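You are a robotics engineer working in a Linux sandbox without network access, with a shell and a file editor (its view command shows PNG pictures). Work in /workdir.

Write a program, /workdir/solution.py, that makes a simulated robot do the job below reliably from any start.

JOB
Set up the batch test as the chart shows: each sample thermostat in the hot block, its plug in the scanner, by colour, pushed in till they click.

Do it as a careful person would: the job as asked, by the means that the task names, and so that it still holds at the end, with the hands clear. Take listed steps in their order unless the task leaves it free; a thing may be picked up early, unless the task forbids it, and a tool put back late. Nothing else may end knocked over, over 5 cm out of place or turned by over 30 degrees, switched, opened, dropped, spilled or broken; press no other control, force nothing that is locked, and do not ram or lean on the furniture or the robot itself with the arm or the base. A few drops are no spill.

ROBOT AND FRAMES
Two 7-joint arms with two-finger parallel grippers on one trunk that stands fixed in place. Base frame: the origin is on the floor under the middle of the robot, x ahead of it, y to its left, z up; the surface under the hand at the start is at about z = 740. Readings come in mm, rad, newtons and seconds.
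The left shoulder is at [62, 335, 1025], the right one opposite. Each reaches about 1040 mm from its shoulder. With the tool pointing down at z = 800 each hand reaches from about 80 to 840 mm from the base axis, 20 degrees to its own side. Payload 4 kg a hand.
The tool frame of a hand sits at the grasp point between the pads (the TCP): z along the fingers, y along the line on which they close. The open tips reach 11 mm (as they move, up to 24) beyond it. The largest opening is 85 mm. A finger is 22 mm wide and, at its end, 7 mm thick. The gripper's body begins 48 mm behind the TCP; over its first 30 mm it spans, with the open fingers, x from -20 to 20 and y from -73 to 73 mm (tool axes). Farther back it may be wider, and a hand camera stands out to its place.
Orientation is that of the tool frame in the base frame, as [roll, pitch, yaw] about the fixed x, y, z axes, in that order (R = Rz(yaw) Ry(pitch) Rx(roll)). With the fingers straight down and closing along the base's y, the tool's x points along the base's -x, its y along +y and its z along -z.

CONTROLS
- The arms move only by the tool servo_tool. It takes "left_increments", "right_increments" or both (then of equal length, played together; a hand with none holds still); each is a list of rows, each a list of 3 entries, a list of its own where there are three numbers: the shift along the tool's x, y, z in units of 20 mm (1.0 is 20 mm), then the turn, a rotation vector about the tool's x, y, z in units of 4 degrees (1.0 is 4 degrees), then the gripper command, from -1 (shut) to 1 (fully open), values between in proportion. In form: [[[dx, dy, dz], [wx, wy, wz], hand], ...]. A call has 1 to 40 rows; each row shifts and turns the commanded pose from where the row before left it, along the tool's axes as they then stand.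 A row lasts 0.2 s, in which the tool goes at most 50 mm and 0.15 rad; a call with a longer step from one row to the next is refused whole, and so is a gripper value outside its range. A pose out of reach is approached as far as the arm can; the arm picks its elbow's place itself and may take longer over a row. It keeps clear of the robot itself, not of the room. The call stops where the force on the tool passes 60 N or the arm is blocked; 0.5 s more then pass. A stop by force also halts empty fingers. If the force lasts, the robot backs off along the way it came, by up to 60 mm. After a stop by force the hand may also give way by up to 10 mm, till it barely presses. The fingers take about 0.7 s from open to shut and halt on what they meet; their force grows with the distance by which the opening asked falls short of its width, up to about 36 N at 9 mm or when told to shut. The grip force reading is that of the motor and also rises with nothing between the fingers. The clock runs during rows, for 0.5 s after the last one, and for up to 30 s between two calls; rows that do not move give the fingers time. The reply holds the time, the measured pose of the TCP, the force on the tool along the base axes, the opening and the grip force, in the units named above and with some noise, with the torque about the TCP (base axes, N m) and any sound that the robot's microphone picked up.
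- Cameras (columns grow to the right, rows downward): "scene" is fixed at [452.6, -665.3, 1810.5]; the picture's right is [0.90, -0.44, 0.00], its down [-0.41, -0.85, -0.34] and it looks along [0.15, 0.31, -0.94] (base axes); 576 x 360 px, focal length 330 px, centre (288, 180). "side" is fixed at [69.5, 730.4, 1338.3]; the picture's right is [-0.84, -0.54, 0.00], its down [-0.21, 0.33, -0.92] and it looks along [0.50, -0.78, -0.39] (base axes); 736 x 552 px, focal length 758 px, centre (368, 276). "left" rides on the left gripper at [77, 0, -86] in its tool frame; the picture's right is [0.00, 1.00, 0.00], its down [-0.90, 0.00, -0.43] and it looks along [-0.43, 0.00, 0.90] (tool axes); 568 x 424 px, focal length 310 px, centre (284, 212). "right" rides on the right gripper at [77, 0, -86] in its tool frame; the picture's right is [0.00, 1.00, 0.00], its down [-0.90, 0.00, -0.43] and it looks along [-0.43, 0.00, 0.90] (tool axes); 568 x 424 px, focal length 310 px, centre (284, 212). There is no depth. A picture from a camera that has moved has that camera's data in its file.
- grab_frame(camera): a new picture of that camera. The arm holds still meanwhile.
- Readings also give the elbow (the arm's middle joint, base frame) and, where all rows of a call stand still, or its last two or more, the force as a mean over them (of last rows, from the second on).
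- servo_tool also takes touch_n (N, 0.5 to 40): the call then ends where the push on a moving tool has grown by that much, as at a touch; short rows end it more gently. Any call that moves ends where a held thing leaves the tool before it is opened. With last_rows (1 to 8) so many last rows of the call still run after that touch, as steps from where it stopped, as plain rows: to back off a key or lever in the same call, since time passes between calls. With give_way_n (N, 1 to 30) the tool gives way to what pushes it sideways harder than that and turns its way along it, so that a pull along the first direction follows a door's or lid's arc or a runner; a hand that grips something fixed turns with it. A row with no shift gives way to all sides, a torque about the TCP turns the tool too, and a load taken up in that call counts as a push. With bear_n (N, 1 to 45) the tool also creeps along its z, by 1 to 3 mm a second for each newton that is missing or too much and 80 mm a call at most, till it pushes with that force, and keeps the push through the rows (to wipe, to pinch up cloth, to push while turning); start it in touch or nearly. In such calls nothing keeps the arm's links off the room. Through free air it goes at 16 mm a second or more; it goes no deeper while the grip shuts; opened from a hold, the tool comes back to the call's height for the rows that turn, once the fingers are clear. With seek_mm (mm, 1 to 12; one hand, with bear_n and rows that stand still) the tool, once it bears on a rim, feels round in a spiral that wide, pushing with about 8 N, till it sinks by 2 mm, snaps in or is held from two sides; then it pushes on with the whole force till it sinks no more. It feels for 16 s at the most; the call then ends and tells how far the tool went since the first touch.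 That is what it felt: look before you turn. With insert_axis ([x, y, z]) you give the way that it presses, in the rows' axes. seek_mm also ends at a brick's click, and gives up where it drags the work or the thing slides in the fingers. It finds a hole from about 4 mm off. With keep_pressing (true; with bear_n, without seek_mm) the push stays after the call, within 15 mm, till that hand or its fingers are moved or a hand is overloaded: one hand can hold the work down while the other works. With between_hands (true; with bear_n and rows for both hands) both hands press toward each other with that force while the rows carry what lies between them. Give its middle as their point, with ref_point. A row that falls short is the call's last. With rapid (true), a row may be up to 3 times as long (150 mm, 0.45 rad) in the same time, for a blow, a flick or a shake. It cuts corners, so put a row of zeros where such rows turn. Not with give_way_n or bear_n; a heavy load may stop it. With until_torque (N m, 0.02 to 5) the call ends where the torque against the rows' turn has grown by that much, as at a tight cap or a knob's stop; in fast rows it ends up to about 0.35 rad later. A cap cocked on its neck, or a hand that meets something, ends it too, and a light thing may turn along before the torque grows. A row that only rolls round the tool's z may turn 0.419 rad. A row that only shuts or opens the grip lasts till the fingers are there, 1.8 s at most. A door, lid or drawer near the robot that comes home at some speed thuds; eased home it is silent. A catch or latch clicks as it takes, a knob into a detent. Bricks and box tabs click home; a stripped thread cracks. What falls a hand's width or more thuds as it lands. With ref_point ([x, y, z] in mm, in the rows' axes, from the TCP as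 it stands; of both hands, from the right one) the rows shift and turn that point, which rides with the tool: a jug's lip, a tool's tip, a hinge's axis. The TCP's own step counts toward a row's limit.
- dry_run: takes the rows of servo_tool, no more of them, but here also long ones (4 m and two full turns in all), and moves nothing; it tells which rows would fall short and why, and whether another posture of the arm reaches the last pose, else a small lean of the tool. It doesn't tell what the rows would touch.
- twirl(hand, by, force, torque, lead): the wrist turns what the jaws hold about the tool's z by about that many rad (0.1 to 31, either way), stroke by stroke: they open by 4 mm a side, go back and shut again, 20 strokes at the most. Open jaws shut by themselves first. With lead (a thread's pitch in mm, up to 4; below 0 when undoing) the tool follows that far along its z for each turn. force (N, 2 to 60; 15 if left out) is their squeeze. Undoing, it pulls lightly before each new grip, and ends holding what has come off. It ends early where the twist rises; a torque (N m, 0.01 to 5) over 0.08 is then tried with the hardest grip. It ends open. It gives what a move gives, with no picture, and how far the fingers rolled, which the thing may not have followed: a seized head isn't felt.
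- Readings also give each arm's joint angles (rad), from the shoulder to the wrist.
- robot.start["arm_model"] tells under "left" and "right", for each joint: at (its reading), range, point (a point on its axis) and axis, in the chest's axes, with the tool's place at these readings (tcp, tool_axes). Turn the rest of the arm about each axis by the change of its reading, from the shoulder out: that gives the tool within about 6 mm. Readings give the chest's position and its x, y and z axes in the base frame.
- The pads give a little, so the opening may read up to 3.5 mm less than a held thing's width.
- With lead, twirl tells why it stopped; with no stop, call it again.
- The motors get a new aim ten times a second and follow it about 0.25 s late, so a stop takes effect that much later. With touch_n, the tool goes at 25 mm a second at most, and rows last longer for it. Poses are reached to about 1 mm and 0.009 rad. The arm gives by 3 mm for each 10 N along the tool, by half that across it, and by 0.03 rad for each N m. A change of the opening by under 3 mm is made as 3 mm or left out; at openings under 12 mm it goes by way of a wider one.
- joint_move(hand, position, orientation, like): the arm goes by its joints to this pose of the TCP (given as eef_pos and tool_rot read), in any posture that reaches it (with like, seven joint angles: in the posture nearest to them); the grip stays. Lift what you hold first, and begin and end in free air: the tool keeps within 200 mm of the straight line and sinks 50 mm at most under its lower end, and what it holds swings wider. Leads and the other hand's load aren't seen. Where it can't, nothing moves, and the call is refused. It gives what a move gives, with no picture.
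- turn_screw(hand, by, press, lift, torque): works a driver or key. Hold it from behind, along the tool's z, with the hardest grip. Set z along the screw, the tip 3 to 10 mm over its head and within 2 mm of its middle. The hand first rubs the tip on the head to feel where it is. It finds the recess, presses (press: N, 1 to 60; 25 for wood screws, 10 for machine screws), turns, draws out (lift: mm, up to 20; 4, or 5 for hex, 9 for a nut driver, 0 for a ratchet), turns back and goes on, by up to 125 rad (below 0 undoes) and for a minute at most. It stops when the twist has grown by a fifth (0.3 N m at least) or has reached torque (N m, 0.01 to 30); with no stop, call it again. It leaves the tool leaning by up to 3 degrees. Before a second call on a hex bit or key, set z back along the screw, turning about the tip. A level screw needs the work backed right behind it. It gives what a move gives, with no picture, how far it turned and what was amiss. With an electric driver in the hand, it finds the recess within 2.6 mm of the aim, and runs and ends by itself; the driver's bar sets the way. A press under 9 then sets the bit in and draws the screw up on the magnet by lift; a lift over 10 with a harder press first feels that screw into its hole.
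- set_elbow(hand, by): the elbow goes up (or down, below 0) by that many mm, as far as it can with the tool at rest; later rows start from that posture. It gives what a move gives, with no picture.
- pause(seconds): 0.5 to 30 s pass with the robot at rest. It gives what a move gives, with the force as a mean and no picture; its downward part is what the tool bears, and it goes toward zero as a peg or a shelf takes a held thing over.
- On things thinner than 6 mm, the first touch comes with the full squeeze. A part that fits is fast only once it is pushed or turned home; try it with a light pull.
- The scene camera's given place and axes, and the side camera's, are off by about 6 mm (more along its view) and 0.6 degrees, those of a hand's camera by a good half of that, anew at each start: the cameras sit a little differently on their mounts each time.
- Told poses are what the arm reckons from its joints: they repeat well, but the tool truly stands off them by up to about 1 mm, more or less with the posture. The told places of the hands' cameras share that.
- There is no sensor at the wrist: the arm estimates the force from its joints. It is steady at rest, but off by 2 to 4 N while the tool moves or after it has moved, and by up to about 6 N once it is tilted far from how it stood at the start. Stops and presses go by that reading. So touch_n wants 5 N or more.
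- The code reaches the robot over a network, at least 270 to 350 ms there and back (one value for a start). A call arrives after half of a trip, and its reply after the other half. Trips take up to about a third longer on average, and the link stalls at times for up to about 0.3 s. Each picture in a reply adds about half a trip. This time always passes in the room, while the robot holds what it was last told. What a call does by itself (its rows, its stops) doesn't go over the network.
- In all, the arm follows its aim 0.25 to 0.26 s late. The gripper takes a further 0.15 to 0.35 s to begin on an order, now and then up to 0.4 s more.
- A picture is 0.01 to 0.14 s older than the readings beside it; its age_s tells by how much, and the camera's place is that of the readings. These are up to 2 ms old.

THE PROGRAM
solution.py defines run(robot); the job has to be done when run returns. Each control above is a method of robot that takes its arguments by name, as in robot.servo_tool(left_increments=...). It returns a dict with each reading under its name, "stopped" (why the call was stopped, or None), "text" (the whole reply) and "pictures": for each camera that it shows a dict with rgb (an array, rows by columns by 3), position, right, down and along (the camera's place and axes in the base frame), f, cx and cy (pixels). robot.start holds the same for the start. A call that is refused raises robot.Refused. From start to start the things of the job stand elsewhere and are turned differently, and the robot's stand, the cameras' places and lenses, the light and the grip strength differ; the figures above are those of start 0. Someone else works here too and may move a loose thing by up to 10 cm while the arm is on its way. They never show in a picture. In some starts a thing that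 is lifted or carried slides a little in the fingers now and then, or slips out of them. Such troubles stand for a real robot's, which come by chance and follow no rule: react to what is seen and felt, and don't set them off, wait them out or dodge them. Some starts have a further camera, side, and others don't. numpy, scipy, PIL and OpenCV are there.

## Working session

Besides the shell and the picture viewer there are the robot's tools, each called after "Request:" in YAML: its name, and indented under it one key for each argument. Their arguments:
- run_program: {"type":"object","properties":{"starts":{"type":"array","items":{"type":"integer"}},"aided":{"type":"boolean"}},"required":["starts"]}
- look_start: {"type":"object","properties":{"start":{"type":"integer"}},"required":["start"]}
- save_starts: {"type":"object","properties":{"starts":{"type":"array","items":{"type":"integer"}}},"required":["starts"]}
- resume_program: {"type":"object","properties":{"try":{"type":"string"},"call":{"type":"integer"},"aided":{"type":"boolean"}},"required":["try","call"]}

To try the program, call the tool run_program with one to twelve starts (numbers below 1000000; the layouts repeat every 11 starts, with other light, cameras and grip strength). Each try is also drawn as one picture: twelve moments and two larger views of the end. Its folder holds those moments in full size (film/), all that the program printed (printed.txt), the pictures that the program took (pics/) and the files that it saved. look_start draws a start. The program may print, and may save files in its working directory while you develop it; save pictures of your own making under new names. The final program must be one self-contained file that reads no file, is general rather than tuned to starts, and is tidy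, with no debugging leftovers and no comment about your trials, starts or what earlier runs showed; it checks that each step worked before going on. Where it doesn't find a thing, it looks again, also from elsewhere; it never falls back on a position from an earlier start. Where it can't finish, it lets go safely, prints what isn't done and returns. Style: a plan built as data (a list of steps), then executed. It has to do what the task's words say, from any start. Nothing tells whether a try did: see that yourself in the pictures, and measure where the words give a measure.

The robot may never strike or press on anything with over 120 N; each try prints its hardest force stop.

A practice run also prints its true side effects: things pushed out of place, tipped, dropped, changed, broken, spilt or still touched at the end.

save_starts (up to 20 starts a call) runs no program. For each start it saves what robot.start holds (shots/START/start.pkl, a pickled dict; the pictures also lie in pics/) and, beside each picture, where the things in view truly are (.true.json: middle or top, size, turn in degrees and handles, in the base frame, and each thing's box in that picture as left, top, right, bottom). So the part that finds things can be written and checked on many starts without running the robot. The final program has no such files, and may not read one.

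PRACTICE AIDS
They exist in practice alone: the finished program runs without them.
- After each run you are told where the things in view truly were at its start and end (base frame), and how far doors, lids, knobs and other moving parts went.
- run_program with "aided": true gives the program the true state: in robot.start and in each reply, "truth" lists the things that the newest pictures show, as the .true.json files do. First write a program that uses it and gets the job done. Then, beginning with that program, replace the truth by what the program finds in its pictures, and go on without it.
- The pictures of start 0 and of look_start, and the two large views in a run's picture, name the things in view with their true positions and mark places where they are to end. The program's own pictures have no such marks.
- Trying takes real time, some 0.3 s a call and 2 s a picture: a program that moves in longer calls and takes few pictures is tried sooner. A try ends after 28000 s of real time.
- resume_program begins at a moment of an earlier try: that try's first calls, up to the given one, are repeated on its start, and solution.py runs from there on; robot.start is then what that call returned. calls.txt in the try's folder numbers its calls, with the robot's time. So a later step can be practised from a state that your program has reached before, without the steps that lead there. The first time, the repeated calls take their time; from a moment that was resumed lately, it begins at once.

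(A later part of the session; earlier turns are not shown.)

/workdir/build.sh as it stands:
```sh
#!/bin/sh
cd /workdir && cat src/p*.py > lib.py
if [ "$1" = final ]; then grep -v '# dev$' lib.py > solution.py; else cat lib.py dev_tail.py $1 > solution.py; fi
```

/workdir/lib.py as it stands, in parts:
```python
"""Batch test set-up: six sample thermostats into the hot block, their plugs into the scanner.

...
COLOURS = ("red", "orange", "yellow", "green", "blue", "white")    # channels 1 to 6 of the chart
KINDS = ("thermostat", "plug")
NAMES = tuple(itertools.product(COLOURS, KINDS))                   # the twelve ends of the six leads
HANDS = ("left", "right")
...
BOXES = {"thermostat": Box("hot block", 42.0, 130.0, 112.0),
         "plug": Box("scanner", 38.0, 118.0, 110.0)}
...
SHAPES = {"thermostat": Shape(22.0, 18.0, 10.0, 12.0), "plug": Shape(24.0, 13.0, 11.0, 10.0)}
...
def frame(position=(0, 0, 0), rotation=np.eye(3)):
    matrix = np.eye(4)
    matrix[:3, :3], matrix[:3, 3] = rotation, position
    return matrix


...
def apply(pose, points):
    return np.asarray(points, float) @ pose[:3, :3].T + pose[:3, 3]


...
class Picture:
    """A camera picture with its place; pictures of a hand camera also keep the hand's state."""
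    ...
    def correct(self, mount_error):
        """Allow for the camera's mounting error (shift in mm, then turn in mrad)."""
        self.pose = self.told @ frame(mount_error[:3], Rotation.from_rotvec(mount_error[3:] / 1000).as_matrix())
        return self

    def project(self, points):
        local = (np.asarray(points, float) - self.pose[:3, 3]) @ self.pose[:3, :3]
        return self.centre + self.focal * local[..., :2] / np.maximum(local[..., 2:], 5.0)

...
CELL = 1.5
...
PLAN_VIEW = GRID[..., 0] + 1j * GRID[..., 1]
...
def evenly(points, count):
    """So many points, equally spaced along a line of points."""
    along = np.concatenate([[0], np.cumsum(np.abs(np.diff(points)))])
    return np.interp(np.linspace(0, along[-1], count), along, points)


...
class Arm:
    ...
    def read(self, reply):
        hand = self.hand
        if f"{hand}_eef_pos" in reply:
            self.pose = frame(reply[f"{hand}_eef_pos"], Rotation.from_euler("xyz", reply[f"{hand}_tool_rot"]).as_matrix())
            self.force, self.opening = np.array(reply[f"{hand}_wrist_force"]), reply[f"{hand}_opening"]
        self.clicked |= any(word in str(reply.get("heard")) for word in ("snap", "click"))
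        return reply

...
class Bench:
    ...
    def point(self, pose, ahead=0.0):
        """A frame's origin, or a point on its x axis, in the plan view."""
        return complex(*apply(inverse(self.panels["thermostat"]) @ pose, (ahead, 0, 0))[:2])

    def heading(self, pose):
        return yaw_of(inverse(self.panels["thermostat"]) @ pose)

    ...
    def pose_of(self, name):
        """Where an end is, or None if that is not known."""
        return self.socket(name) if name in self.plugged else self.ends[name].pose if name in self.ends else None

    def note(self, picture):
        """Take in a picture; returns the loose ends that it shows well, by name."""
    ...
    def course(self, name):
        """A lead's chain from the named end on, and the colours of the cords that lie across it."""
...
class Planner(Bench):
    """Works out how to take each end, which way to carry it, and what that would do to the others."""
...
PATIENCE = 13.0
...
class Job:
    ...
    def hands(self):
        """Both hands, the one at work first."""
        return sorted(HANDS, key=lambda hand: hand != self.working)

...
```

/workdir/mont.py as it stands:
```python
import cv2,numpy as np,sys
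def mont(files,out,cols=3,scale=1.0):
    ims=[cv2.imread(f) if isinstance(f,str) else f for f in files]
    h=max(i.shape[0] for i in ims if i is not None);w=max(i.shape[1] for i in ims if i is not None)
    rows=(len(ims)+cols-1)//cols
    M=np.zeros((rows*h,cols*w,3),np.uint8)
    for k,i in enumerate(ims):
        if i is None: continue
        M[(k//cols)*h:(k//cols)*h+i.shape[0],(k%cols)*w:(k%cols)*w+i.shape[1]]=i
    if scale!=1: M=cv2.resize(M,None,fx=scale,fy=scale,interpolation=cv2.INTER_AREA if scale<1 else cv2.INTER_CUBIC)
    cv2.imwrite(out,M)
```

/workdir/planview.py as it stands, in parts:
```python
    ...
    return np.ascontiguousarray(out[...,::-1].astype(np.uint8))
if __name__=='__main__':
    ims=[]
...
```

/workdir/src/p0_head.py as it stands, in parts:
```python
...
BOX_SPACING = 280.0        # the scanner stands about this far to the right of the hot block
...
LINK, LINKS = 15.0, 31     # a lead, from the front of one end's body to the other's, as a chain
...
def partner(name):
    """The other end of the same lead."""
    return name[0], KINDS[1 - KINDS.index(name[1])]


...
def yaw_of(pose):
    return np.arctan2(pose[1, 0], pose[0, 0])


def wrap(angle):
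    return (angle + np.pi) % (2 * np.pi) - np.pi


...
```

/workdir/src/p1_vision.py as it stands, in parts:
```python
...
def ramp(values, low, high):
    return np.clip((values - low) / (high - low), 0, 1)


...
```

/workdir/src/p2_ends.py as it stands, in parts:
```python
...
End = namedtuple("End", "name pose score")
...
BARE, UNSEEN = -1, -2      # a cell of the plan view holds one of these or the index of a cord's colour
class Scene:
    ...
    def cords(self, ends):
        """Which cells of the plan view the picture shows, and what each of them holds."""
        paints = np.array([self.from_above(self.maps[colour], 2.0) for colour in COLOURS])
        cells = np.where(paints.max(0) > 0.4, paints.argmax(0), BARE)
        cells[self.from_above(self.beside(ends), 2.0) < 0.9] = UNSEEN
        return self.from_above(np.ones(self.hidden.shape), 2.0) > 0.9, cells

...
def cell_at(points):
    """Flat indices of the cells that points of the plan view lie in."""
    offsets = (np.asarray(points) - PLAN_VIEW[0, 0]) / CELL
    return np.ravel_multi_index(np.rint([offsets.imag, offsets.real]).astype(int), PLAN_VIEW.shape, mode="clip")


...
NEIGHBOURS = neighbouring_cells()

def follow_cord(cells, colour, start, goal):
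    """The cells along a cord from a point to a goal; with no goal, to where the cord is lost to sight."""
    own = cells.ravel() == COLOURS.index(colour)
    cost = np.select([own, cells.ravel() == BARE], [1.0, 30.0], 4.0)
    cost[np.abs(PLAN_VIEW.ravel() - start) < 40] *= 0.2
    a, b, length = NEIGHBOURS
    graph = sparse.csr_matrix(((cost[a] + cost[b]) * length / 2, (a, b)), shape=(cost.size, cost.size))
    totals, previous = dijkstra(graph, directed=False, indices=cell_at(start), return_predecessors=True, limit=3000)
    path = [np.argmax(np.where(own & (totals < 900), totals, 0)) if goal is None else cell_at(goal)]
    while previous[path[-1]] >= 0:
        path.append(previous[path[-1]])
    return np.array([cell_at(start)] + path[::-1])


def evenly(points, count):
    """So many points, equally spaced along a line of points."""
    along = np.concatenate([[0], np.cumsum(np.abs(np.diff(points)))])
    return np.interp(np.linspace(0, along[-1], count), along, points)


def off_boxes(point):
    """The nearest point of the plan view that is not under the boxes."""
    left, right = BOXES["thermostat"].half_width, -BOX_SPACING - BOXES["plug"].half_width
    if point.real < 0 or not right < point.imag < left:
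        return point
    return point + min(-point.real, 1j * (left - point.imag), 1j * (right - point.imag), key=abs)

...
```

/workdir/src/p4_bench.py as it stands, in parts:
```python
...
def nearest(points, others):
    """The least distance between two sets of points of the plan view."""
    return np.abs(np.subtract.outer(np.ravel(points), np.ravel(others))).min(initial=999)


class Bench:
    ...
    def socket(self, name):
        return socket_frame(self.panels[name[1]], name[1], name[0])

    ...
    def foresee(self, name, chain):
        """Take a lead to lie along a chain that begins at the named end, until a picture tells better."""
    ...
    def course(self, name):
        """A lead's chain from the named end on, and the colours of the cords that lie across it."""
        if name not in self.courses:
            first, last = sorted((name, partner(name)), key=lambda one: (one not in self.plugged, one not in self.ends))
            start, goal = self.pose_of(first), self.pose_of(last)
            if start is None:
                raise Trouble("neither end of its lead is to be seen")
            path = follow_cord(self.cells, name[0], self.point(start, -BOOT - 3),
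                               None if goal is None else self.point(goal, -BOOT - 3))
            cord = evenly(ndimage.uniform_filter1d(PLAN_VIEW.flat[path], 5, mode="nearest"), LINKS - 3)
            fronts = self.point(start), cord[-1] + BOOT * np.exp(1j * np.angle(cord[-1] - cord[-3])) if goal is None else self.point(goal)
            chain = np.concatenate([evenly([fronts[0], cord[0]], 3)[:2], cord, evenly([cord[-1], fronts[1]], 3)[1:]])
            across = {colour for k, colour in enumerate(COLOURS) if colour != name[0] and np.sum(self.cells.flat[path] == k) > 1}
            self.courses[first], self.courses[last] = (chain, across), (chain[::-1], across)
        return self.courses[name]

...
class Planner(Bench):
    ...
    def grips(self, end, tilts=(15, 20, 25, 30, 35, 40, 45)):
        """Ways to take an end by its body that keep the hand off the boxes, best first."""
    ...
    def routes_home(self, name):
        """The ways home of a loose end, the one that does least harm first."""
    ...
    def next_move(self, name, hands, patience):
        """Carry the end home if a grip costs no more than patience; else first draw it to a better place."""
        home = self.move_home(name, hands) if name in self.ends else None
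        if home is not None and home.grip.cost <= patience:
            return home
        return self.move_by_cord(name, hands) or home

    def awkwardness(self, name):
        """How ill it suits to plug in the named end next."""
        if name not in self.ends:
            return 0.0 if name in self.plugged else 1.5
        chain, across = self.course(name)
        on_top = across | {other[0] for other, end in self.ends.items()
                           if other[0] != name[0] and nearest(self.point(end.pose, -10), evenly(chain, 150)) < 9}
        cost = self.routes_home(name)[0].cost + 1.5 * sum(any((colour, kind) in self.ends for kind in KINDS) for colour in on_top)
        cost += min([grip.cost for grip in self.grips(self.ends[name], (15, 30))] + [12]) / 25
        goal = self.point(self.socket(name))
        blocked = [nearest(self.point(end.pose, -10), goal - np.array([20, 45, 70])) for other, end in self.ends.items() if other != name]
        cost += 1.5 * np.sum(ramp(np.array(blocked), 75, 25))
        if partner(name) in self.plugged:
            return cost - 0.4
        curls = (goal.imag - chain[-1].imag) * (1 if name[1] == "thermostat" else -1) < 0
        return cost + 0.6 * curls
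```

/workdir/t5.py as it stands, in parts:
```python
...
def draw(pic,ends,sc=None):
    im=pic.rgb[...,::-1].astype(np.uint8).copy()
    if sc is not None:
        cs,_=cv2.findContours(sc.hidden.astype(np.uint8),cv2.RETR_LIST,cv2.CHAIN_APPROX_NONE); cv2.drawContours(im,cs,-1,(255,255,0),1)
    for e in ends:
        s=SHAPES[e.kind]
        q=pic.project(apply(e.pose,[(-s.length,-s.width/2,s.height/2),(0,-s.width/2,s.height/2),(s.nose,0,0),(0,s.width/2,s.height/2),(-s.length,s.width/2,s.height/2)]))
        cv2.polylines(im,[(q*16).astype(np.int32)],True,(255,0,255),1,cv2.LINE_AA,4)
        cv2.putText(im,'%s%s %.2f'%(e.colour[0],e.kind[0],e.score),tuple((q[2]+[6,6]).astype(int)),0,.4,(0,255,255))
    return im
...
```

```bash
cd /workdir && cat > view.py <<'EOF'
"""view.py RUN n n n ... [--raw] [--crop] : montage of logged pictures with detections"""
from lib import *
import pickle,sys,glob
from mont import mont
np.set_printoptions(precision=1,suppress=True,linewidth=170)
def load(run,n):
    p=pickle.load(open(glob.glob(f'runs/{run}/p{n:03d}.pkl')[0],'rb')); p['rgb']=cv2.imdecode(p['rgb'],1); return p
def log(run): return pickle.load(open(glob.glob(f'runs/{run}/log.pkl')[0],'rb'))
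def picture(run,n,L=None):
    p=load(run,n); h=p['hand']; L=L or log(run)
    if h not in HANDS: return Picture(p),p
    st=[e[4] for e in L[:n] if h+'_eef_pos' in e[4]][-1]
    pic=Picture(p,frame(st[h+'_eef_pos'],Rotation.from_euler('xyz',st[h+'_tool_rot']).as_matrix()),st[h+'_opening'])
    if 'job' in p: pic.correct(p['job']['mounts'][h])
    return pic,p
def numbers(run): return sorted(int(f.split('/')[-1][1:-4]) for f in glob.glob(f'runs/{run}/p[0-9]*.pkl'))
def draw(pic,ends,sc=None):
    im=pic.rgb[...,::-1].astype(np.uint8).copy()
    for e in ends:
        s=SHAPES[e.name[1]]
        q=pic.project(apply(e.pose,[(-s.length,-s.width/2,s.height/2),(0,-s.width/2,s.height/2),(s.nose,0,0),(0,s.width/2,s.height/2),(-s.length,s.width/2,s.height/2)]))
        cv2.polylines(im,[(q*16).astype(np.int32)],True,(255,0,255),1,cv2.LINE_AA,4)
        cv2.putText(im,'%s%s %.2f'%(e.name[0][0],e.name[1][0],e.score),tuple((q[2]+[6,6]).astype(int)),0,.4,(0,255,255))
    return im
def bench_of(p):
    b=Planner(p['job']['panels']['thermostat']); b.panels=p['job']['panels']; b.plugged=set(p['job']['plugged']); return b
PAINT=np.array([(40,40,230),(30,130,250),(40,220,240),(60,200,40),(230,110,40),(255,255,255),(40,40,40),(95,110,95)],np.uint8)
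def plan(b,scale=0.75,chains=(),text='',ways=()):
    """plan view: x up, y left"""
    im=PAINT[b.cells].transpose(1,0,2)[::-1,::-1].copy()
    k=2; im=cv2.resize(im,None,fx=k,fy=k,interpolation=cv2.INTER_NEAREST)
    def px(z):
        z=np.asarray(z); o=(PLAN_VIEW[-1,-1]-z)/CELL; return (np.stack([o.imag+.5,o.real+.5],-1)*k*16).astype(np.int32)
    def line(z,c,closed=False,t=1): cv2.polylines(im,[px(z)],closed,tuple(int(v) for v in c),t,cv2.LINE_AA,4)
    for kind in KINDS:
        bx=BOXES[kind]; o=b.point(b.panels[kind]); line(o+np.array([-1j*bx.half_width,1j*bx.half_width,bx.depth+1j*bx.half_width,bx.depth-1j*bx.half_width]),(0,0,0),True,2)
    for name in NAMES:
        pose=b.pose_of(name)
        if pose is None: continue
        s=SHAPES[name[1]]; z=b.point(pose)+np.exp(1j*b.heading(pose))*np.array([-s.length-.5j*s.width,-.5j*s.width,s.nose,.5j*s.width,-s.length+.5j*s.width])
        cv2.fillPoly(im,[px(z)],tuple(int(v) for v in PAINT[COLOURS.index(name[0])]),cv2.LINE_AA,4); line(z,(0,0,0) if name[1]=='plug' else (200,200,200),True,2)
    for c,ch in chains:
        for q in px(ch): cv2.circle(im,tuple(int(v) for v in q),3*16,tuple(int(v) for v in PAINT[COLOURS.index(c)]),1,cv2.LINE_AA,4)
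    for w in ways: line(w,(255,0,255),False,1)
    im=cv2.resize(im,None,fx=scale/2*1,fy=scale/2*1,interpolation=cv2.INTER_AREA)
    cv2.putText(im,text,(5,14),0,.45,(255,255,255)); return im
if __name__=='__main__':
    run=sys.argv[1]; out=[]; L=log(run)
    for n in [int(a) for a in sys.argv[2:] if a.isdigit()]:
        pic,p=picture(run,n,L)
        if '--raw' in sys.argv: im=pic.rgb[...,::-1].astype(np.uint8).copy()
        else:
            b=bench_of(p); b.note(pic); im=draw(pic,b.ends.values())
        if '--crop' in sys.argv: im=cv2.resize(im[130:342,142:426],None,fx=2,fy=2,interpolation=cv2.INTER_CUBIC)
        cv2.putText(im,'%d %s'%(n,p['names'][1]),(5,15),0,.5,(255,255,255)); out.append(im)
    mont(out,'v/a.png',3 if len(out)!=4 else 2)
EOF
cat > t11.py <<'EOF'
"""survey offline for all layouts"""
from view import *
import time
RUNS={0:'007_start0',1:'008_start12',2:'008_start13',3:'009_start3',4:'009_start4',5:'008_start16',6:'008_start17',7:'007_start7',8:'009_start8',9:'008_start20',10:'008_start21'}
def surveyed(i):
    run=RUNS[i]; L=log(run); last=load(run,numbers(run)[-1]); b=bench_of(last); b.plugged=set()
    for n in numbers(run):
        if n>=70: break
        pic,p=picture(run,n,L)
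        if 'survey' in p['names'] and 'calibrate' not in p['names']:
            b.note(pic.correct(last['job']['mounts'][p['hand']]))
    return b
if __name__=='__main__':
    ims=[]
    for i in [int(a) for a in sys.argv[1:]] or RUNS:
        t=time.time(); b=surveyed(i); t1=time.time()
        pickle.dump((b.panels,{k:tuple(v) for k,v in b.ends.items()},b.cells),open(f'v/bench{i}.pkl','wb'))
        ch=[(c,b.course((c,'plug'))[0]) for c in COLOURS]
        print(i,len(b.ends),'missing',[n for n in NAMES if n not in b.ends],'%.1f %.1f'%(t1-t,time.time()-t1),[(c[0],round(np.abs(np.diff(x)).sum()),b.course((c,'plug'))[1]) for c,x in ch])
        ims.append(plan(b,0.95,ch,str(i)))
    mont(ims[:6],'v/a.png',2); 
    if len(ims)>6: mont(ims[6:],'v/b.png',2)
EOF
./build.sh && python t11.py
```

```text
0 12 missing [] 2.9 0.4 [('r', 134, {'yellow'}), ('o', 469, set()), ('y', 110, set()), ('g', 113, set()), ('b', 468, set()), ('w', 110, set())]
1 12 missing [] 3.0 0.4 [('r', 107, set()), ('o', 469, set()), ('y', 107, set()), ('g', 109, set()), ('b', 468, set()), ('w', 122, set())]
2 12 missing [] 2.6 0.4 [('r', 107, set()), ('o', 469, set()), ('y', 109, set()), ('g', 116, set()), ('b', 468, set()), ('w', 111, set())]
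3 12 missing [] 2.8 0.3 [('r', 109, set()), ('o', 469, set()), ('y', 128, {'red'}), ('g', 113, set()), ('b', 468, set()), ('w', 111, set())]
4 12 missing [] 2.7 0.4 [('r', 113, set()), ('o', 469, {'blue'}), ('y', 109, set()), ('g', 111, set()), ('b', 467, set()), ('w', 106, set())]
5 12 missing [] 2.8 0.3 [('r', 109, set()), ('o', 469, set()), ('y', 110, set()), ('g', 114, set()), ('b', 467, set()), ('w', 123, set())]
6 12 missing [] 2.9 0.4 [('r', 111, set()), ('o', 468, set()), ('y', 113, {'red'}), ('g', 131, set()), ('b', 467, set()), ('w', 108, set())]
7 12 missing [] 3.0 0.4 [('r', 109, set()), ('o', 468, set()), ('y', 112, set()), ('g', 110, set()), ('b', 467, set()), ('w', 118, set())]
8 12 missing [] 3.1 0.3 [('r', 111, set()), ('o', 469, set()), ('y', 111, set()), ('g', 111, set()), ('b', 469, {'red'}), ('w', 110, set())]
9 12 missing [] 3.0 0.4 [('r', 110, set()), ('o', 468, set()), ('y', 114, set()), ('g', 110, set()), ('b', 468, set()), ('w', 111, set())]
10 12 missing [] 2.8 0.4 [('r', 114, set()), ('o', 468, set()), ('y', 109, set()), ('g', 110, set()), ('b', 468, set()), ('w', 111, set())]
```

View /workdir/v/a.png

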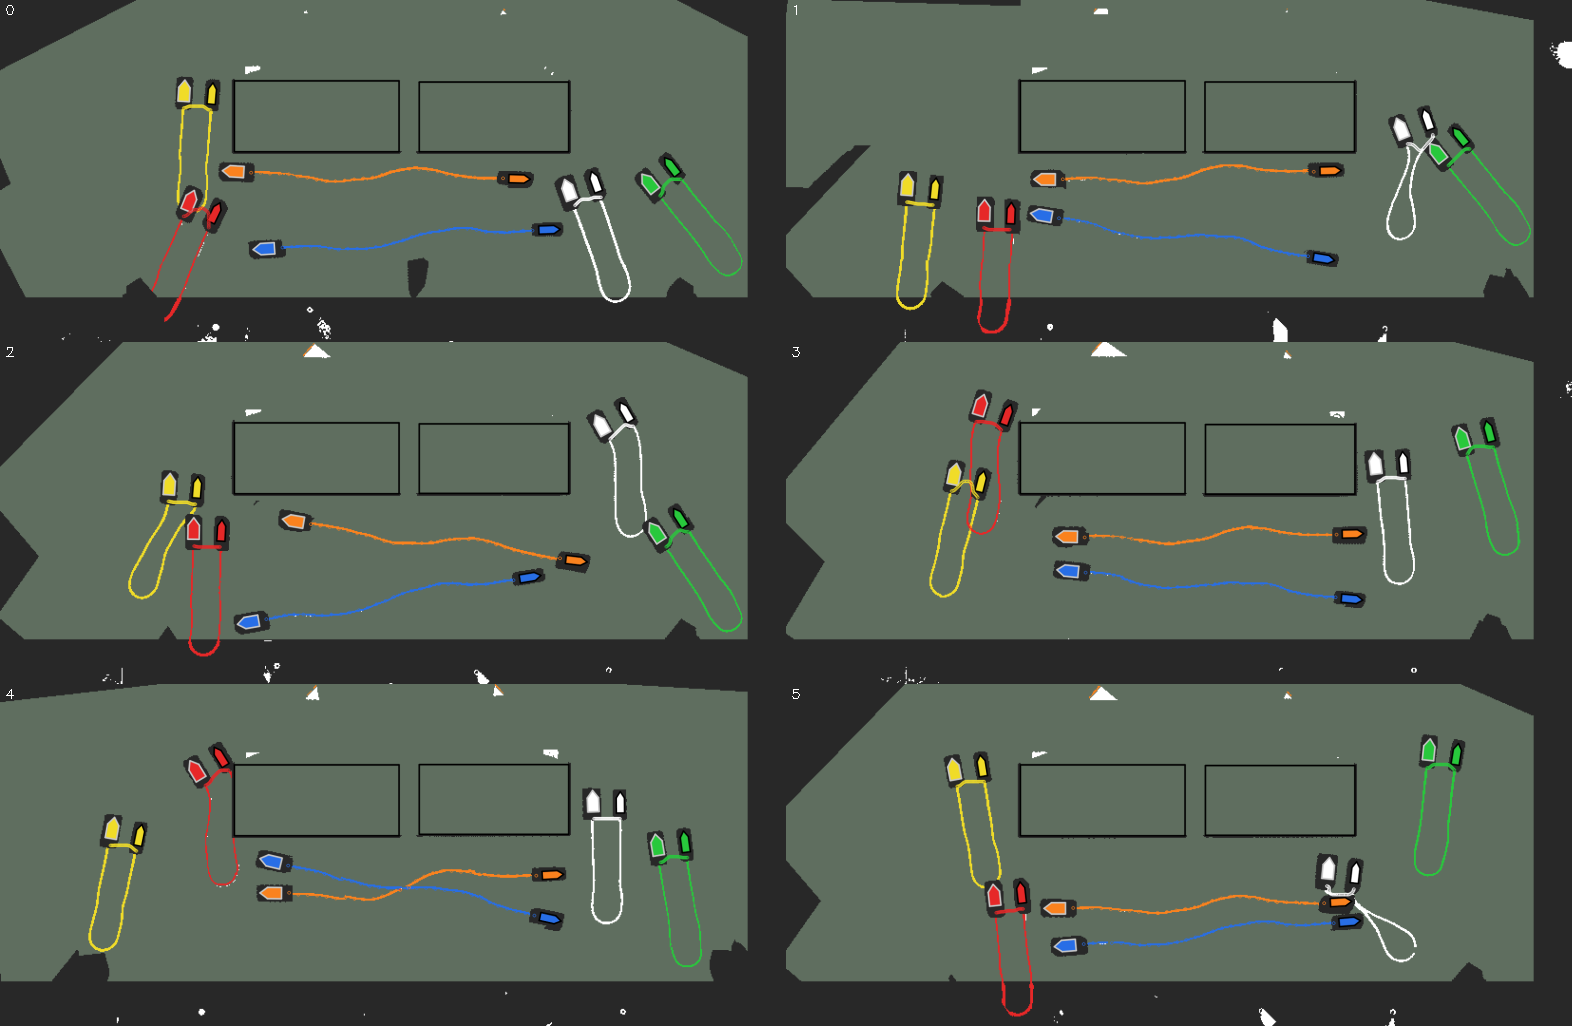

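```bash
cd /workdir && python - <<'EOF'
import re
s=open('src/p2_ends.py').read()
s=s.replace('''    cost = np.select([own, cells.ravel() == BARE], [1.0, 30.0], 4.0)
    cost[np.abs(PLAN_VIEW.ravel() - start) < 40] *= 0.2
''','''    cost = np.select([own, cells.ravel() == BARE], [0.15, 30.0], 4.0)
''')
s=s.replace("return_predecessors=True, limit=3000)","return_predecessors=True)")
s=s.replace("own & (totals < 900)","own & (totals < 700)")
open('src/p2_ends.py','w').write(s)
EOF
./build.sh && python t11.py
```

```text
0 12 missing [] 2.9 0.8 [('r', 378, set()), ('o', 469, set()), ('y', 411, set()), ('g', 429, set()), ('b', 468, set()), ('w', 418, set())]
1 12 missing [] 3.0 0.8 [('r', 416, set()), ('o', 469, set()), ('y', 420, set()), ('g', 429, set()), ('b', 468, set()), ('w', 416, set())]
2 12 missing [] 2.8 0.7 [('r', 431, set()), ('o', 468, set()), ('y', 417, set()), ('g', 428, set()), ('b', 468, set()), ('w', 419, set())]
3 12 missing [] 2.6 0.7 [('r', 432, set()), ('o', 469, set()), ('y', 417, {'orange'}), ('g', 428, set()), ('b', 468, set()), ('w', 419, set())]
4 12 missing [] 2.7 0.6 [('r', 432, set()), ('o', 470, {'blue'}), ('y', 416, set()), ('g', 429, set()), ('b', 467, set()), ('w', 419, set())]
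5 12 missing [] 2.9 0.8 [('r', 418, set()), ('o', 469, set()), ('y', 416, set()), ('g', 428, set()), ('b', 467, set()), ('w', 124, set())]
6 12 missing [] 3.0 0.7 [('r', 433, set()), ('o', 468, set()), ('y', 416, {'orange'}), ('g', 132, set()), ('b', 467, set()), ('w', 418, set())]
7 12 missing [] 3.1 0.7 [('r', 412, {'orange', 'yellow'}), ('o', 468, set()), ('y', 378, set()), ('g', 430, set()), ('b', 467, set()), ('w', 419, set())]
8 12 missing [] 3.0 0.7 [('r', 431, set()), ('o', 469, set()), ('y', 419, set()), ('g', 428, set()), ('b', 469, {'red'}), ('w', 419, set())]
9 12 missing [] 3.1 0.7 [('r', 430, set()), ('o', 468, set()), ('y', 112, set()), ('g', 429, {'white'}), ('b', 468, set()), ('w', 415, {'green'})]
10 12 missing [] 2.8 0.9 [('r', 432, set()), ('o', 468, set()), ('y', 416, set()), ('g', 429, set()), ('b', 468, set()), ('w', 416, set())]
```

View /workdir/v/b.png

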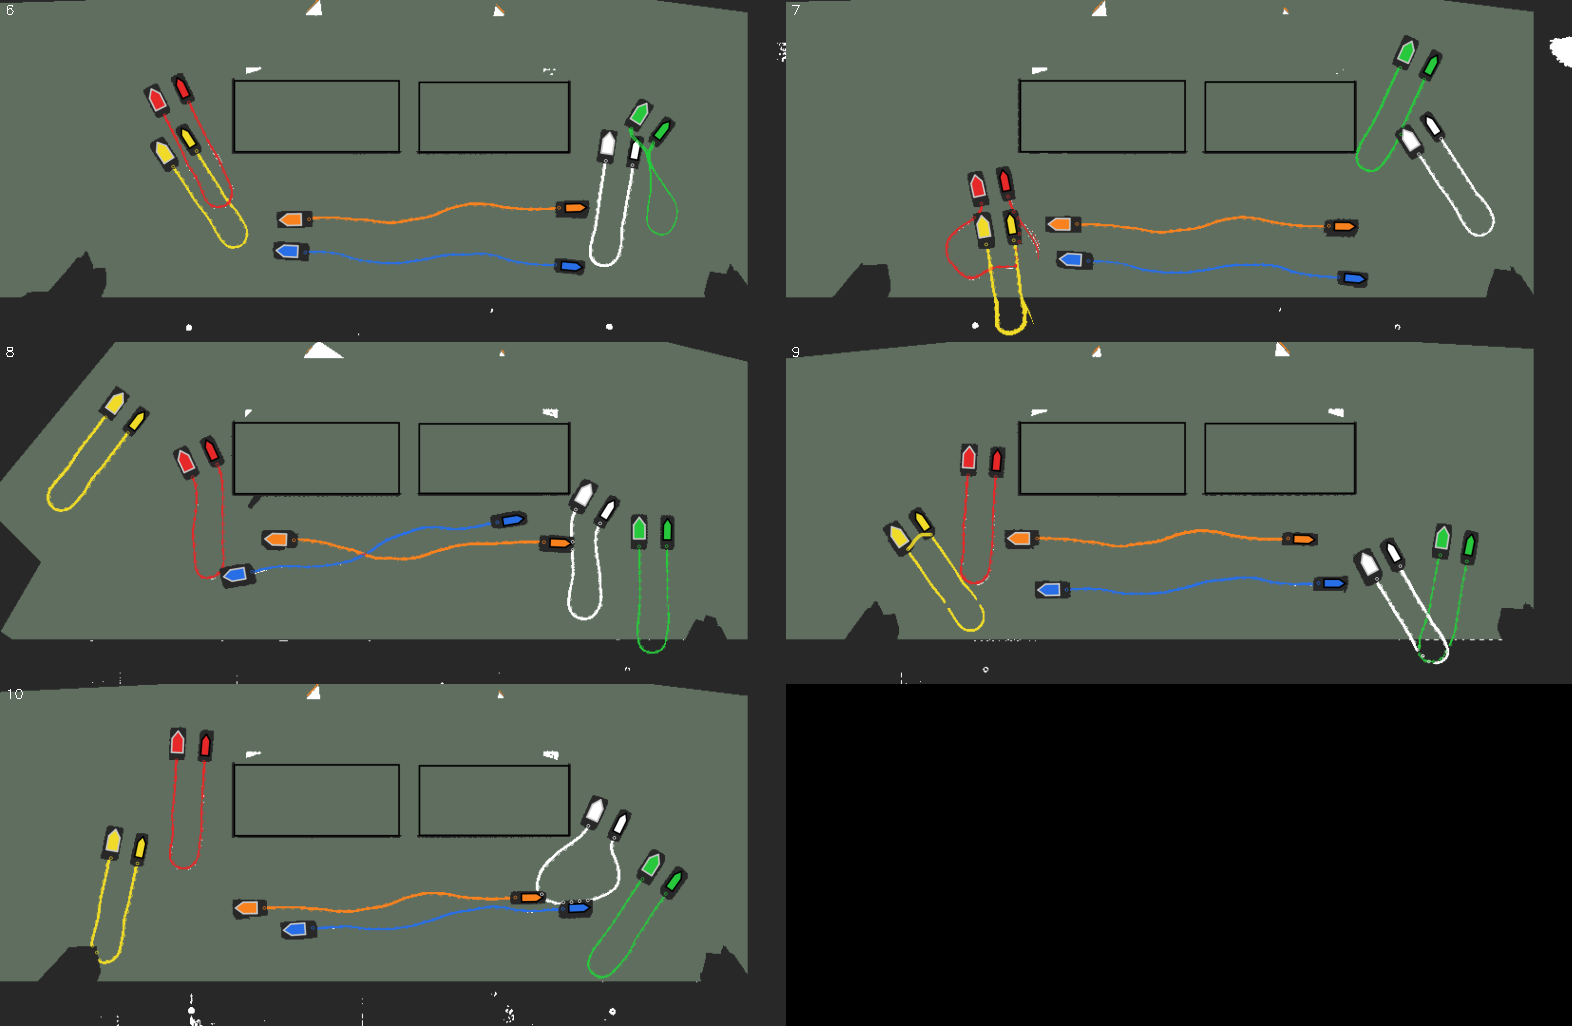

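```bash
cd /workdir && python - <<'EOF'
s=open('src/p2_ends.py').read()
a=s.index('def follow_cord'); b=s.index('def evenly')
s=s[:a]+'''def follow_cord(cells, colour, start, goal):
    """The cells along a cord from a point to a goal; with no goal, to where the cord is lost to sight."""
    own = cells.ravel() == COLOURS.index(colour)
    cost = np.select([own, cells.ravel() == BARE], [0.15, 30.0], 4.0)
    a, b, length = NEIGHBOURS
    graph = sparse.csr_matrix(((cost[a] + cost[b]) * length / 2, (a, b)), shape=(cost.size, cost.size))
    totals, previous = dijkstra(graph, directed=False, indices=cell_at(start), return_predecessors=True)
    joined = np.append(np.flatnonzero(own & (totals < 700)), cell_at(start))

    def way_back(cell, steps):
        path = [cell]
        while steps[path[-1]] >= 0:
            path.append(steps[path[-1]])
        return path

    if goal is None:
        return np.array(way_back(joined[totals[joined].argmax()], previous)[::-1])
    path = way_back(cell_at(goal), previous)[::-1]
    if len(path) * CELL < LINK * LINKS / 3:          # a short cut where the cord touches itself
        bend = joined[np.abs(np.subtract.outer(PLAN_VIEW.flat[joined], PLAN_VIEW.flat[path])).min(1).argmax()]
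        onward = dijkstra(graph, directed=False, indices=cell_at(goal), return_predecessors=True)[1]
        path = way_back(bend, previous)[::-1] + way_back(bend, onward)
    return np.array(path)


'''+s[b:]
open('src/p2_ends.py','w').write(s)
s=open('src/p4_bench.py').read()
s=s.replace('''            across = {colour for k, colour in enumerate(COLOURS) if colour != name[0] and np.sum(self.cells.flat[path] == k) > 1}
''','''            gaps = PLAN_VIEW.flat[path[~np.isin(self.cells.flat[path], (COLOURS.index(name[0]), UNSEEN))]]
            across = {colour for colour in set(COLOURS) - {name[0]}
                      if np.sum(np.abs(np.subtract.outer(self.cords([colour]), gaps)).min(1, initial=99) < 8) > 9}
''')
open('src/p4_bench.py','w').write(s)
EOF
./build.sh && python t11.py
cat > t12.py <<'EOF'
"""simulate the planner on the surveyed layouts"""
from view import *
import time
def saved(i):
    panels,ends,cells=pickle.load(open(f'v/bench{i}.pkl','rb')); b=Planner(panels['thermostat']); b.panels=panels; b.ends={k:End(*v) for k,v in ends.items()}; b.cells=cells; return b
if __name__=='__main__':
  for i in [int(a) for a in sys.argv[1:] if a.isdigit()] or range(11):
    b=saved(i); hands=['right','left']; t0=time.time(); out=[]; todo=list(NAMES); ims=[]
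    while todo:
        name=min(todo,key=b.awkwardness); todo.remove(name); patience=PATIENCE
        for _ in range(4):
            m=b.next_move(name,hands,patience); patience+=10
            if m is None: out.append('!!'+name[0][0]+name[1][0]); break
            hands.sort(key=lambda h:h!=m.hand)
            s='%s%s:%s%.0f'%(name[0][0],name[1][0],m.hand[0].upper(),np.degrees(np.arccos(-m.grip.tool[2,2])))
            if m.home:
                sw=np.degrees(wrap(yaw_of(m.grip.held)-yaw_of(b.ends[name].pose)))
                s+=('' if abs(sw)<1 else 'sw%.0f'%sw)+'(%.0f,%.1f)'%(m.grip.cost,m.route.cost)
            else: s='[DRAW '+s+'(%.0f,%.1f)]'%(m.grip.cost,m.route.cost)
            ims.append(plan(b,0.6,[(name[0],m.route.chain)],s,[[b.point(m.grip.held)]+[b.point(p) for p in m.route.poses]]))
            out.append(s)
            if m.home: b.plugged.add(name); del b.ends[name]
            b.foresee(name,m.route.chain)
            if m.home: break
    print(i,'%.0fs'%(time.time()-t0),' '.join(out)); mont(ims,f'v/sim{i}.png',3)
EOF
python t12.py
```

```text
0 12 missing [] 2.8 0.8 [('r', 378, set()), ('o', 469, set()), ('y', 411, set()), ('g', 429, set()), ('b', 468, set()), ('w', 418, set())]
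1 12 missing [] 2.9 0.7 [('r', 416, set()), ('o', 469, set()), ('y', 420, set()), ('g', 429, set()), ('b', 468, set()), ('w', 416, set())]
2 12 missing [] 2.6 0.8 [('r', 431, set()), ('o', 468, set()), ('y', 417, set()), ('g', 428, set()), ('b', 468, set()), ('w', 419, set())]
3 12 missing [] 2.8 0.8 [('r', 432, set()), ('o', 469, set()), ('y', 417, {'orange', 'red'}), ('g', 428, set()), ('b', 468, set()), ('w', 419, set())]
4 12 missing [] 2.9 0.7 [('r', 432, set()), ('o', 470, {'blue'}), ('y', 416, set()), ('g', 429, set()), ('b', 467, set()), ('w', 419, set())]
5 12 missing [] 2.8 0.9 [('r', 418, set()), ('o', 469, set()), ('y', 416, set()), ('g', 428, set()), ('b', 467, set()), ('w', 421, set())]
6 12 missing [] 2.8 0.8 [('r', 433, set()), ('o', 468, set()), ('y', 416, {'orange', 'red'}), ('g', 410, set()), ('b', 467, set()), ('w', 418, set())]
7 12 missing [] 2.9 0.7 [('r', 412, {'yellow', 'orange'}), ('o', 468, set()), ('y', 378, set()), ('g', 430, set()), ('b', 467, set()), ('w', 419, set())]
8 12 missing [] 3.0 0.8 [('r', 431, set()), ('o', 469, {'blue', 'red'}), ('y', 419, set()), ('g', 428, set()), ('b', 469, {'orange', 'red'}), ('w', 419, set())]
9 12 missing [] 3.2 0.8 [('r', 430, set()), ('o', 468, set()), ('y', 418, set()), ('g', 429, {'white'}), ('b', 468, set()), ('w', 415, {'green'})]
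10 12 missing [] 2.9 0.8 [('r', 432, set()), ('o', 468, set()), ('y', 416, set()), ('g', 429, set()), ('b', 468, set()), ('w', 416, set())]
0 15s bt:R20(0,0.1) wt:R20(0,0.3) rp:R20(0,0.2) yt:R25(1,0.1) [DRAW yp:R25(1,1.3)] yp:R20(0,0.2) gt:R20(0,1.1) gp:R20(0,0.7) wp:R20(0,2.6) rt:R20(0,0.7) bp:R20(0,2.5) !!ot !!op
1 13s bt:R20(0,0.0) rp:R20(0,0.4) yt:L20(0,0.1) yp:L35(3,0.2) wt:R20(0,1.0) gp:R20(0,0.1) gt:R20(0,0.2) wp:R20(0,1.0) !!ot bp:R20(0,1.9) !!op rt:R25(1,2.0)
2 13s op:R15(1,0.1) ot:R20sw-40(7,0.1) bt:R20(0,0.2) rp:R20(0,0.3) rt:R20(0,0.5) wt:R20(0,0.6) wp:R15(1,0.1) yt:R20(0,0.0) yp:R20(0,1.3) gp:R15(1,0.1) gt:R15(1,0.2) bp:R15(1,2.3)
3 17s bt:R20(0,0.1) op:R20sw20(6,0.2) ot:R15(1,0.1) wp:R20(0,0.0) wt:R20sw55(11,0.2) [DRAW rt:R25(6,3.7)] rt:R35(3,0.2) [DRAW rp:R10(1,2.8)] [DRAW rp:R10(2,2.5)] rp:R20(6,0.8) yt:R45(5,0.0) yp:R25(1,1.2) gp:R20(0,0.3) gt:R20(0,0.2) bp:R15(1,1.6)
4 16s bt:R25sw-40(8,0.1) yp:L20(0,0.9) gp:R20(0,0.3) gt:R20(0,0.2) wt:R20sw55(9,0.8) rt:L35sw-55(12,0.0) [DRAW rp:L25(1,2.8)] [DRAW rp:L40(2,2.9)] [DRAW rp:L40(2,2.0)] rp:L20(3,1.8) yt:L20(0,1.4) op:R15(1,0.3) ot:L20(4,0.1) bp:R20(0,0.1) wp:R20(0,3.8)
5 14s op:R20(2,0.3) ot:R20(0,0.2) bt:R20(0,0.1) rp:R20(0,0.3) wt:R15(1,0.5) wp:R15(1,0.7) rt:R20(0,1.0) yt:R20(0,0.1) yp:R15sw40(10,0.2) gp:R20(0,0.1) gt:R20(0,0.2) bp:R15(3,1.9)
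6 14s op:R20(0,0.1) ot:R25(1,0.1) bt:R20(0,0.3) wt:R25(1,0.6) wp:R20(0,0.1) gp:R20(0,0.1) gt:R20(0,0.2) rt:L20(0,0.3) rp:L15(1,0.2) yt:L20(0,0.0) yp:L25sw-20(8,0.2) bp:R20(0,2.4)
7 13s op:R20(0,0.0) ot:R25(1,0.1) bp:R20(0,0.5) wt:R20(0,0.5) wp:R20(0,0.1) yt:L20(0,0.0) yp:L25(2,0.2) rp:L20(0,0.2) rt:L20(0,0.2) gp:R20(0,0.7) gt:R20sw55(9,0.2) bt:R20(0,2.9)
8 18s wt:R15sw40(8,0.2) [DRAW rp:R10(0,1.1)] rp:R20(0,1.4) rt:R20(0,0.1) gt:R15(1,1.5) [DRAW yt:R40(3,3.4)] yt:R40(16,0.5) yp:R15(1,2.7) bt:R20(1,0.0) [DRAW bp:R10(5,5.3)] bp:R20sw55(14,0.3) gp:R20(0,1.4) op:R20(0,0.1) wp:R15(1,0.5) ot:R20sw-55(12,0.1)
9 13s ot:L20(0,0.0) op:L20(0,0.1) bp:R20(0,0.2) rt:L20(0,0.0) rp:L25sw-40(8,0.2) yt:L20(0,0.0) bt:L20(0,1.2) yp:L20(0,1.3) wt:R20(0,0.2) wp:R20(0,0.2) gp:R20(0,0.0) gt:R20(0,1.2)
10 15s op:R20(2,0.0) ot:R25(1,0.2) bp:R20(0,0.1) bt:R20(0,1.0) wp:R15(1,0.0) [DRAW wt:R10(0,2.2)] wt:R20(6,0.2) gp:R20(0,0.0) gt:R20(0,0.2) rt:L20(0,0.0) rp:L25sw-40(8,0.2) yt:L20(0,0.1) yp:L25(1,0.2)
```

View /workdir/v/sim0.png

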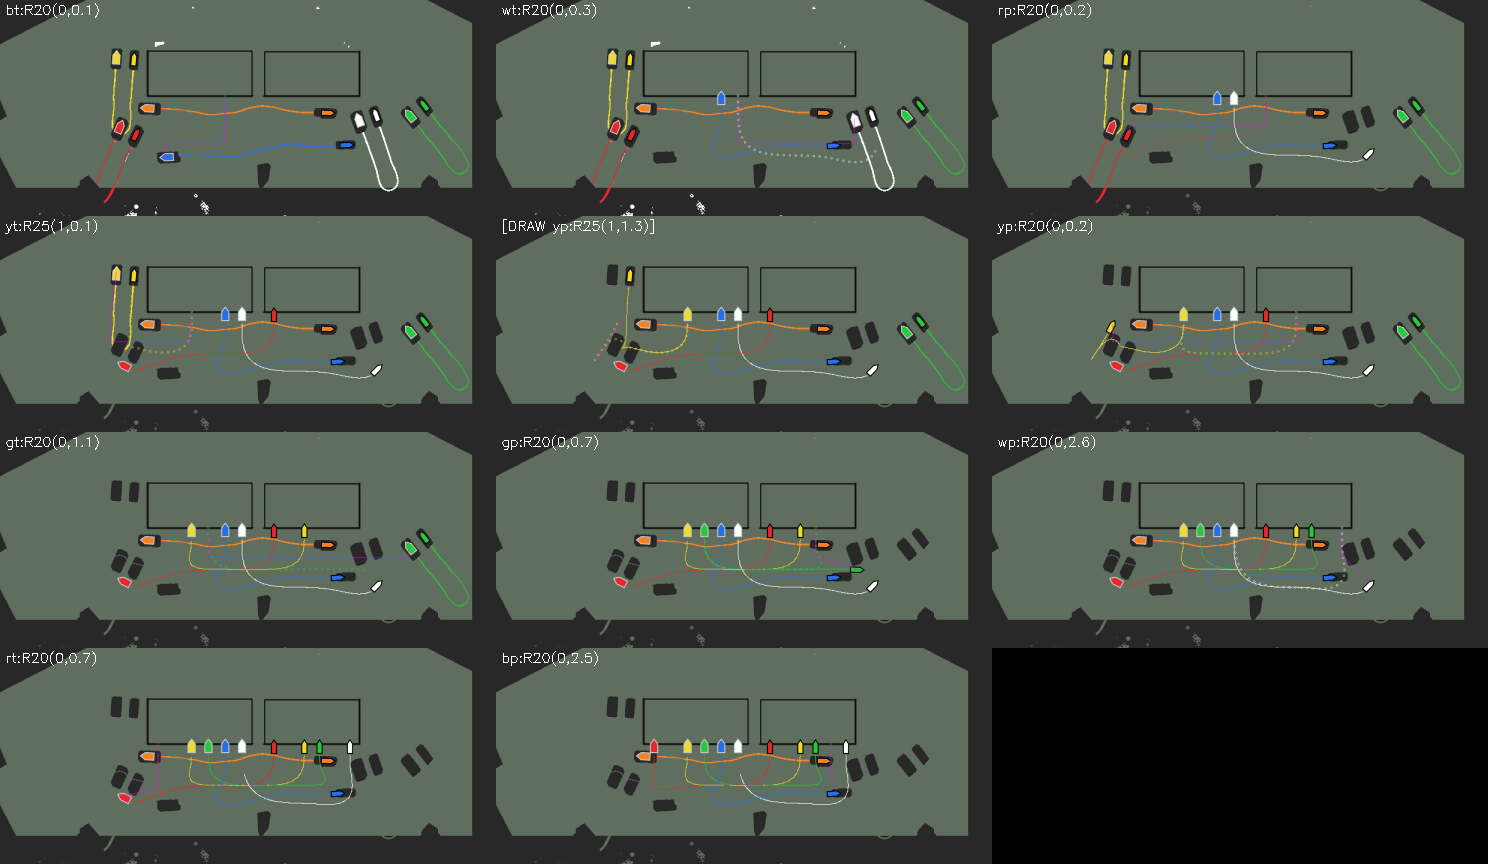

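```bash
cd /workdir && python - <<'EOF'
s=open('src/p4_bench.py').read()
a=s.index('    def awkwardness')
s=s[:a]+'''    def untimeliness(self, name):
        """How ill it suits to take up a lead while the other loose ones lie where they do."""
        colour, (chain, across) = name[0], self.course(name)
        others = {other: self.point(end.pose, -10) for other, end in self.ends.items() if other[0] != colour}
        on_top = {other[0] for other, middle in others.items() if other[0] in across or nearest(middle, evenly(chain, 150)) < 9}
        sockets = np.array([self.point(self.socket((colour, kind))) for kind in KINDS])
        overhung = sum(ramp(nearest(middle, np.subtract.outer(sockets, (20, 45, 70))), 75, 25) for middle in others.values())
        in_front = np.mean((chain.real < 0) & (np.abs(chain.imag + BOX_SPACING / 2) < BOX_SPACING))
        return 3 * len(on_top) + overhung - 8 * in_front

    def awkwardness(self, name):
        """How ill it suits to plug in the named end next."""
        if name in self.plugged or partner(name) in self.plugged:
            return -20.0
        if name not in self.ends:
            return 20.0
        grip = min([grip.cost for grip in self.grips(self.ends[name], (15, 30))] + [15])
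        goal, other_end = self.point(self.socket(name)), self.course(name)[0][-1]
        curls = (goal.imag - other_end.imag) * (1 if name[1] == "thermostat" else -1) < 0
        return self.untimeliness(name) + self.routes_home(name)[0].cost + grip / 20 + 0.6 * curls
'''
open('src/p4_bench.py','w').write(s)
EOF
./build.sh && python t12.py
```

```text
0 16s ot:R20sw-55(10,0.9) op:R20sw55(9,0.1) bt:R20(0,0.1) bp:R20(0,1.8) wt:R20(0,0.3) wp:R20(0,0.2) rp:R20(0,0.2) rt:R20(0,0.3) [DRAW gp:R25(2,1.0)] gp:R20(0,0.1) gt:R20(0,1.8) yt:R25(1,0.1) [DRAW yp:R25(1,1.3)] yp:R20(0,0.2)
1 14s bt:R20(0,0.0) bp:R20(0,1.9) ot:R20sw-55(9,1.8) [DRAW op:R25(4,2.5)] op:R20(0,0.1) rp:R20(0,0.4) rt:R25(1,0.6) wp:R20(0,0.0) wt:R20(0,0.2) yt:L20(0,0.0) yp:L35(3,1.6) gp:R20(0,0.1) gt:R20(0,0.2)
2 13s op:R15(1,0.1) ot:R20sw-40(7,0.1) bt:R20(0,0.2) bp:R15(1,2.3) rp:R20(0,0.3) rt:R20(0,0.5) wt:R20(0,0.6) wp:R15(1,0.1) gp:R15(1,0.1) gt:R15(1,0.2) yt:R20(0,0.0) yp:R20(0,1.3)
3 18s bt:R20(0,0.1) bp:R15(1,1.6) op:R20sw40(9,0.2) ot:R15(1,0.1) wp:R20(0,0.0) wt:R20sw55(11,0.2) [DRAW rt:R25(6,3.7)] rt:R35(3,0.2) [DRAW rp:R10(1,2.8)] [DRAW rp:R10(2,2.5)] rp:R20(6,0.8) yt:R45(5,0.0) yp:R25(1,1.2) gp:R20(0,0.3) gt:R20(0,0.2)
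4 17s bt:R25sw-40(8,0.1) bp:R20(0,0.1) [DRAW op:R10(1,2.5)] op:R20(2,0.0) ot:L20(4,0.1) rt:L35sw-55(12,0.0) [DRAW rp:L25(2,2.9)] !!rp wp:R20(0,0.0) wt:R30sw40(10,0.2) yt:L20(0,0.1) yp:L20(0,0.2) gp:R20(0,0.1) gt:R20(0,0.2)
5 13s op:R20(2,0.3) ot:R20(0,0.2) bt:R20(0,0.1) bp:R15(1,2.5) rp:R20(0,0.3) rt:R20(0,1.0) wt:R15(7,0.1) wp:R15(1,0.2) yt:R20(0,0.1) yp:R15sw40(10,0.2) gp:R20(0,0.1) gt:R20(0,0.2)
6 14s op:R20(0,0.1) ot:R25(1,0.1) bt:R20(0,0.3) bp:R20(0,2.4) rt:L20(0,0.3) rp:L15(1,0.2) yt:L20(0,0.0) yp:L25sw-20(8,0.2) wt:R25(1,0.6) wp:R20(0,0.1) gp:R20(0,0.1) gt:R20(0,0.2)
7 13s op:R20(0,0.0) ot:R25(1,0.1) bp:R20(0,0.5) bt:R20(0,2.9) yt:L20(0,0.0) yp:L25(2,0.2) rp:L20(0,0.3) rt:L20(0,0.2) wt:R20(0,0.5) wp:R20(0,0.1) gp:R20(0,0.7) gt:R20sw55(9,0.2)
8 20s wt:R15sw40(8,0.2) wp:R15(1,2.1) bt:R20(0,0.0) bp:R15sw40(8,0.1) [DRAW op:R25(4,3.2)] op:R20(0,0.0) ot:R20(0,0.1) gp:R15(1,0.1) gt:R15(1,0.2) rt:R15(2,0.0) [DRAW rp:R40(3,2.4)] rp:R20(2,0.3) [DRAW yt:R40(3,3.4)] yt:R40(16,0.1) [DRAW yp:R25(1,0.9)] yp:R20(0,0.2)
9 12s ot:L20(0,0.0) op:L20(0,0.1) bp:R20(0,0.2) bt:R20(0,1.2) rt:L20(0,0.0) rp:L25sw-40(8,0.2) yt:L20(0,0.0) yp:L20(0,1.3) wt:R20(0,0.2) wp:R20(0,0.2) gp:R20(0,0.0) gt:R20(0,1.2)
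10 14s op:R20(2,0.0) ot:R25(1,0.2) bp:R20(0,0.1) bt:R20(0,1.0) wp:R15(1,0.0) [DRAW wt:R10(0,2.2)] wt:R20(6,0.2) gp:R20(0,0.0) gt:R20(0,0.2) rt:L20(0,0.0) rp:L25sw-40(8,0.2) yt:L20(0,0.1) yp:L25(1,0.2)
```

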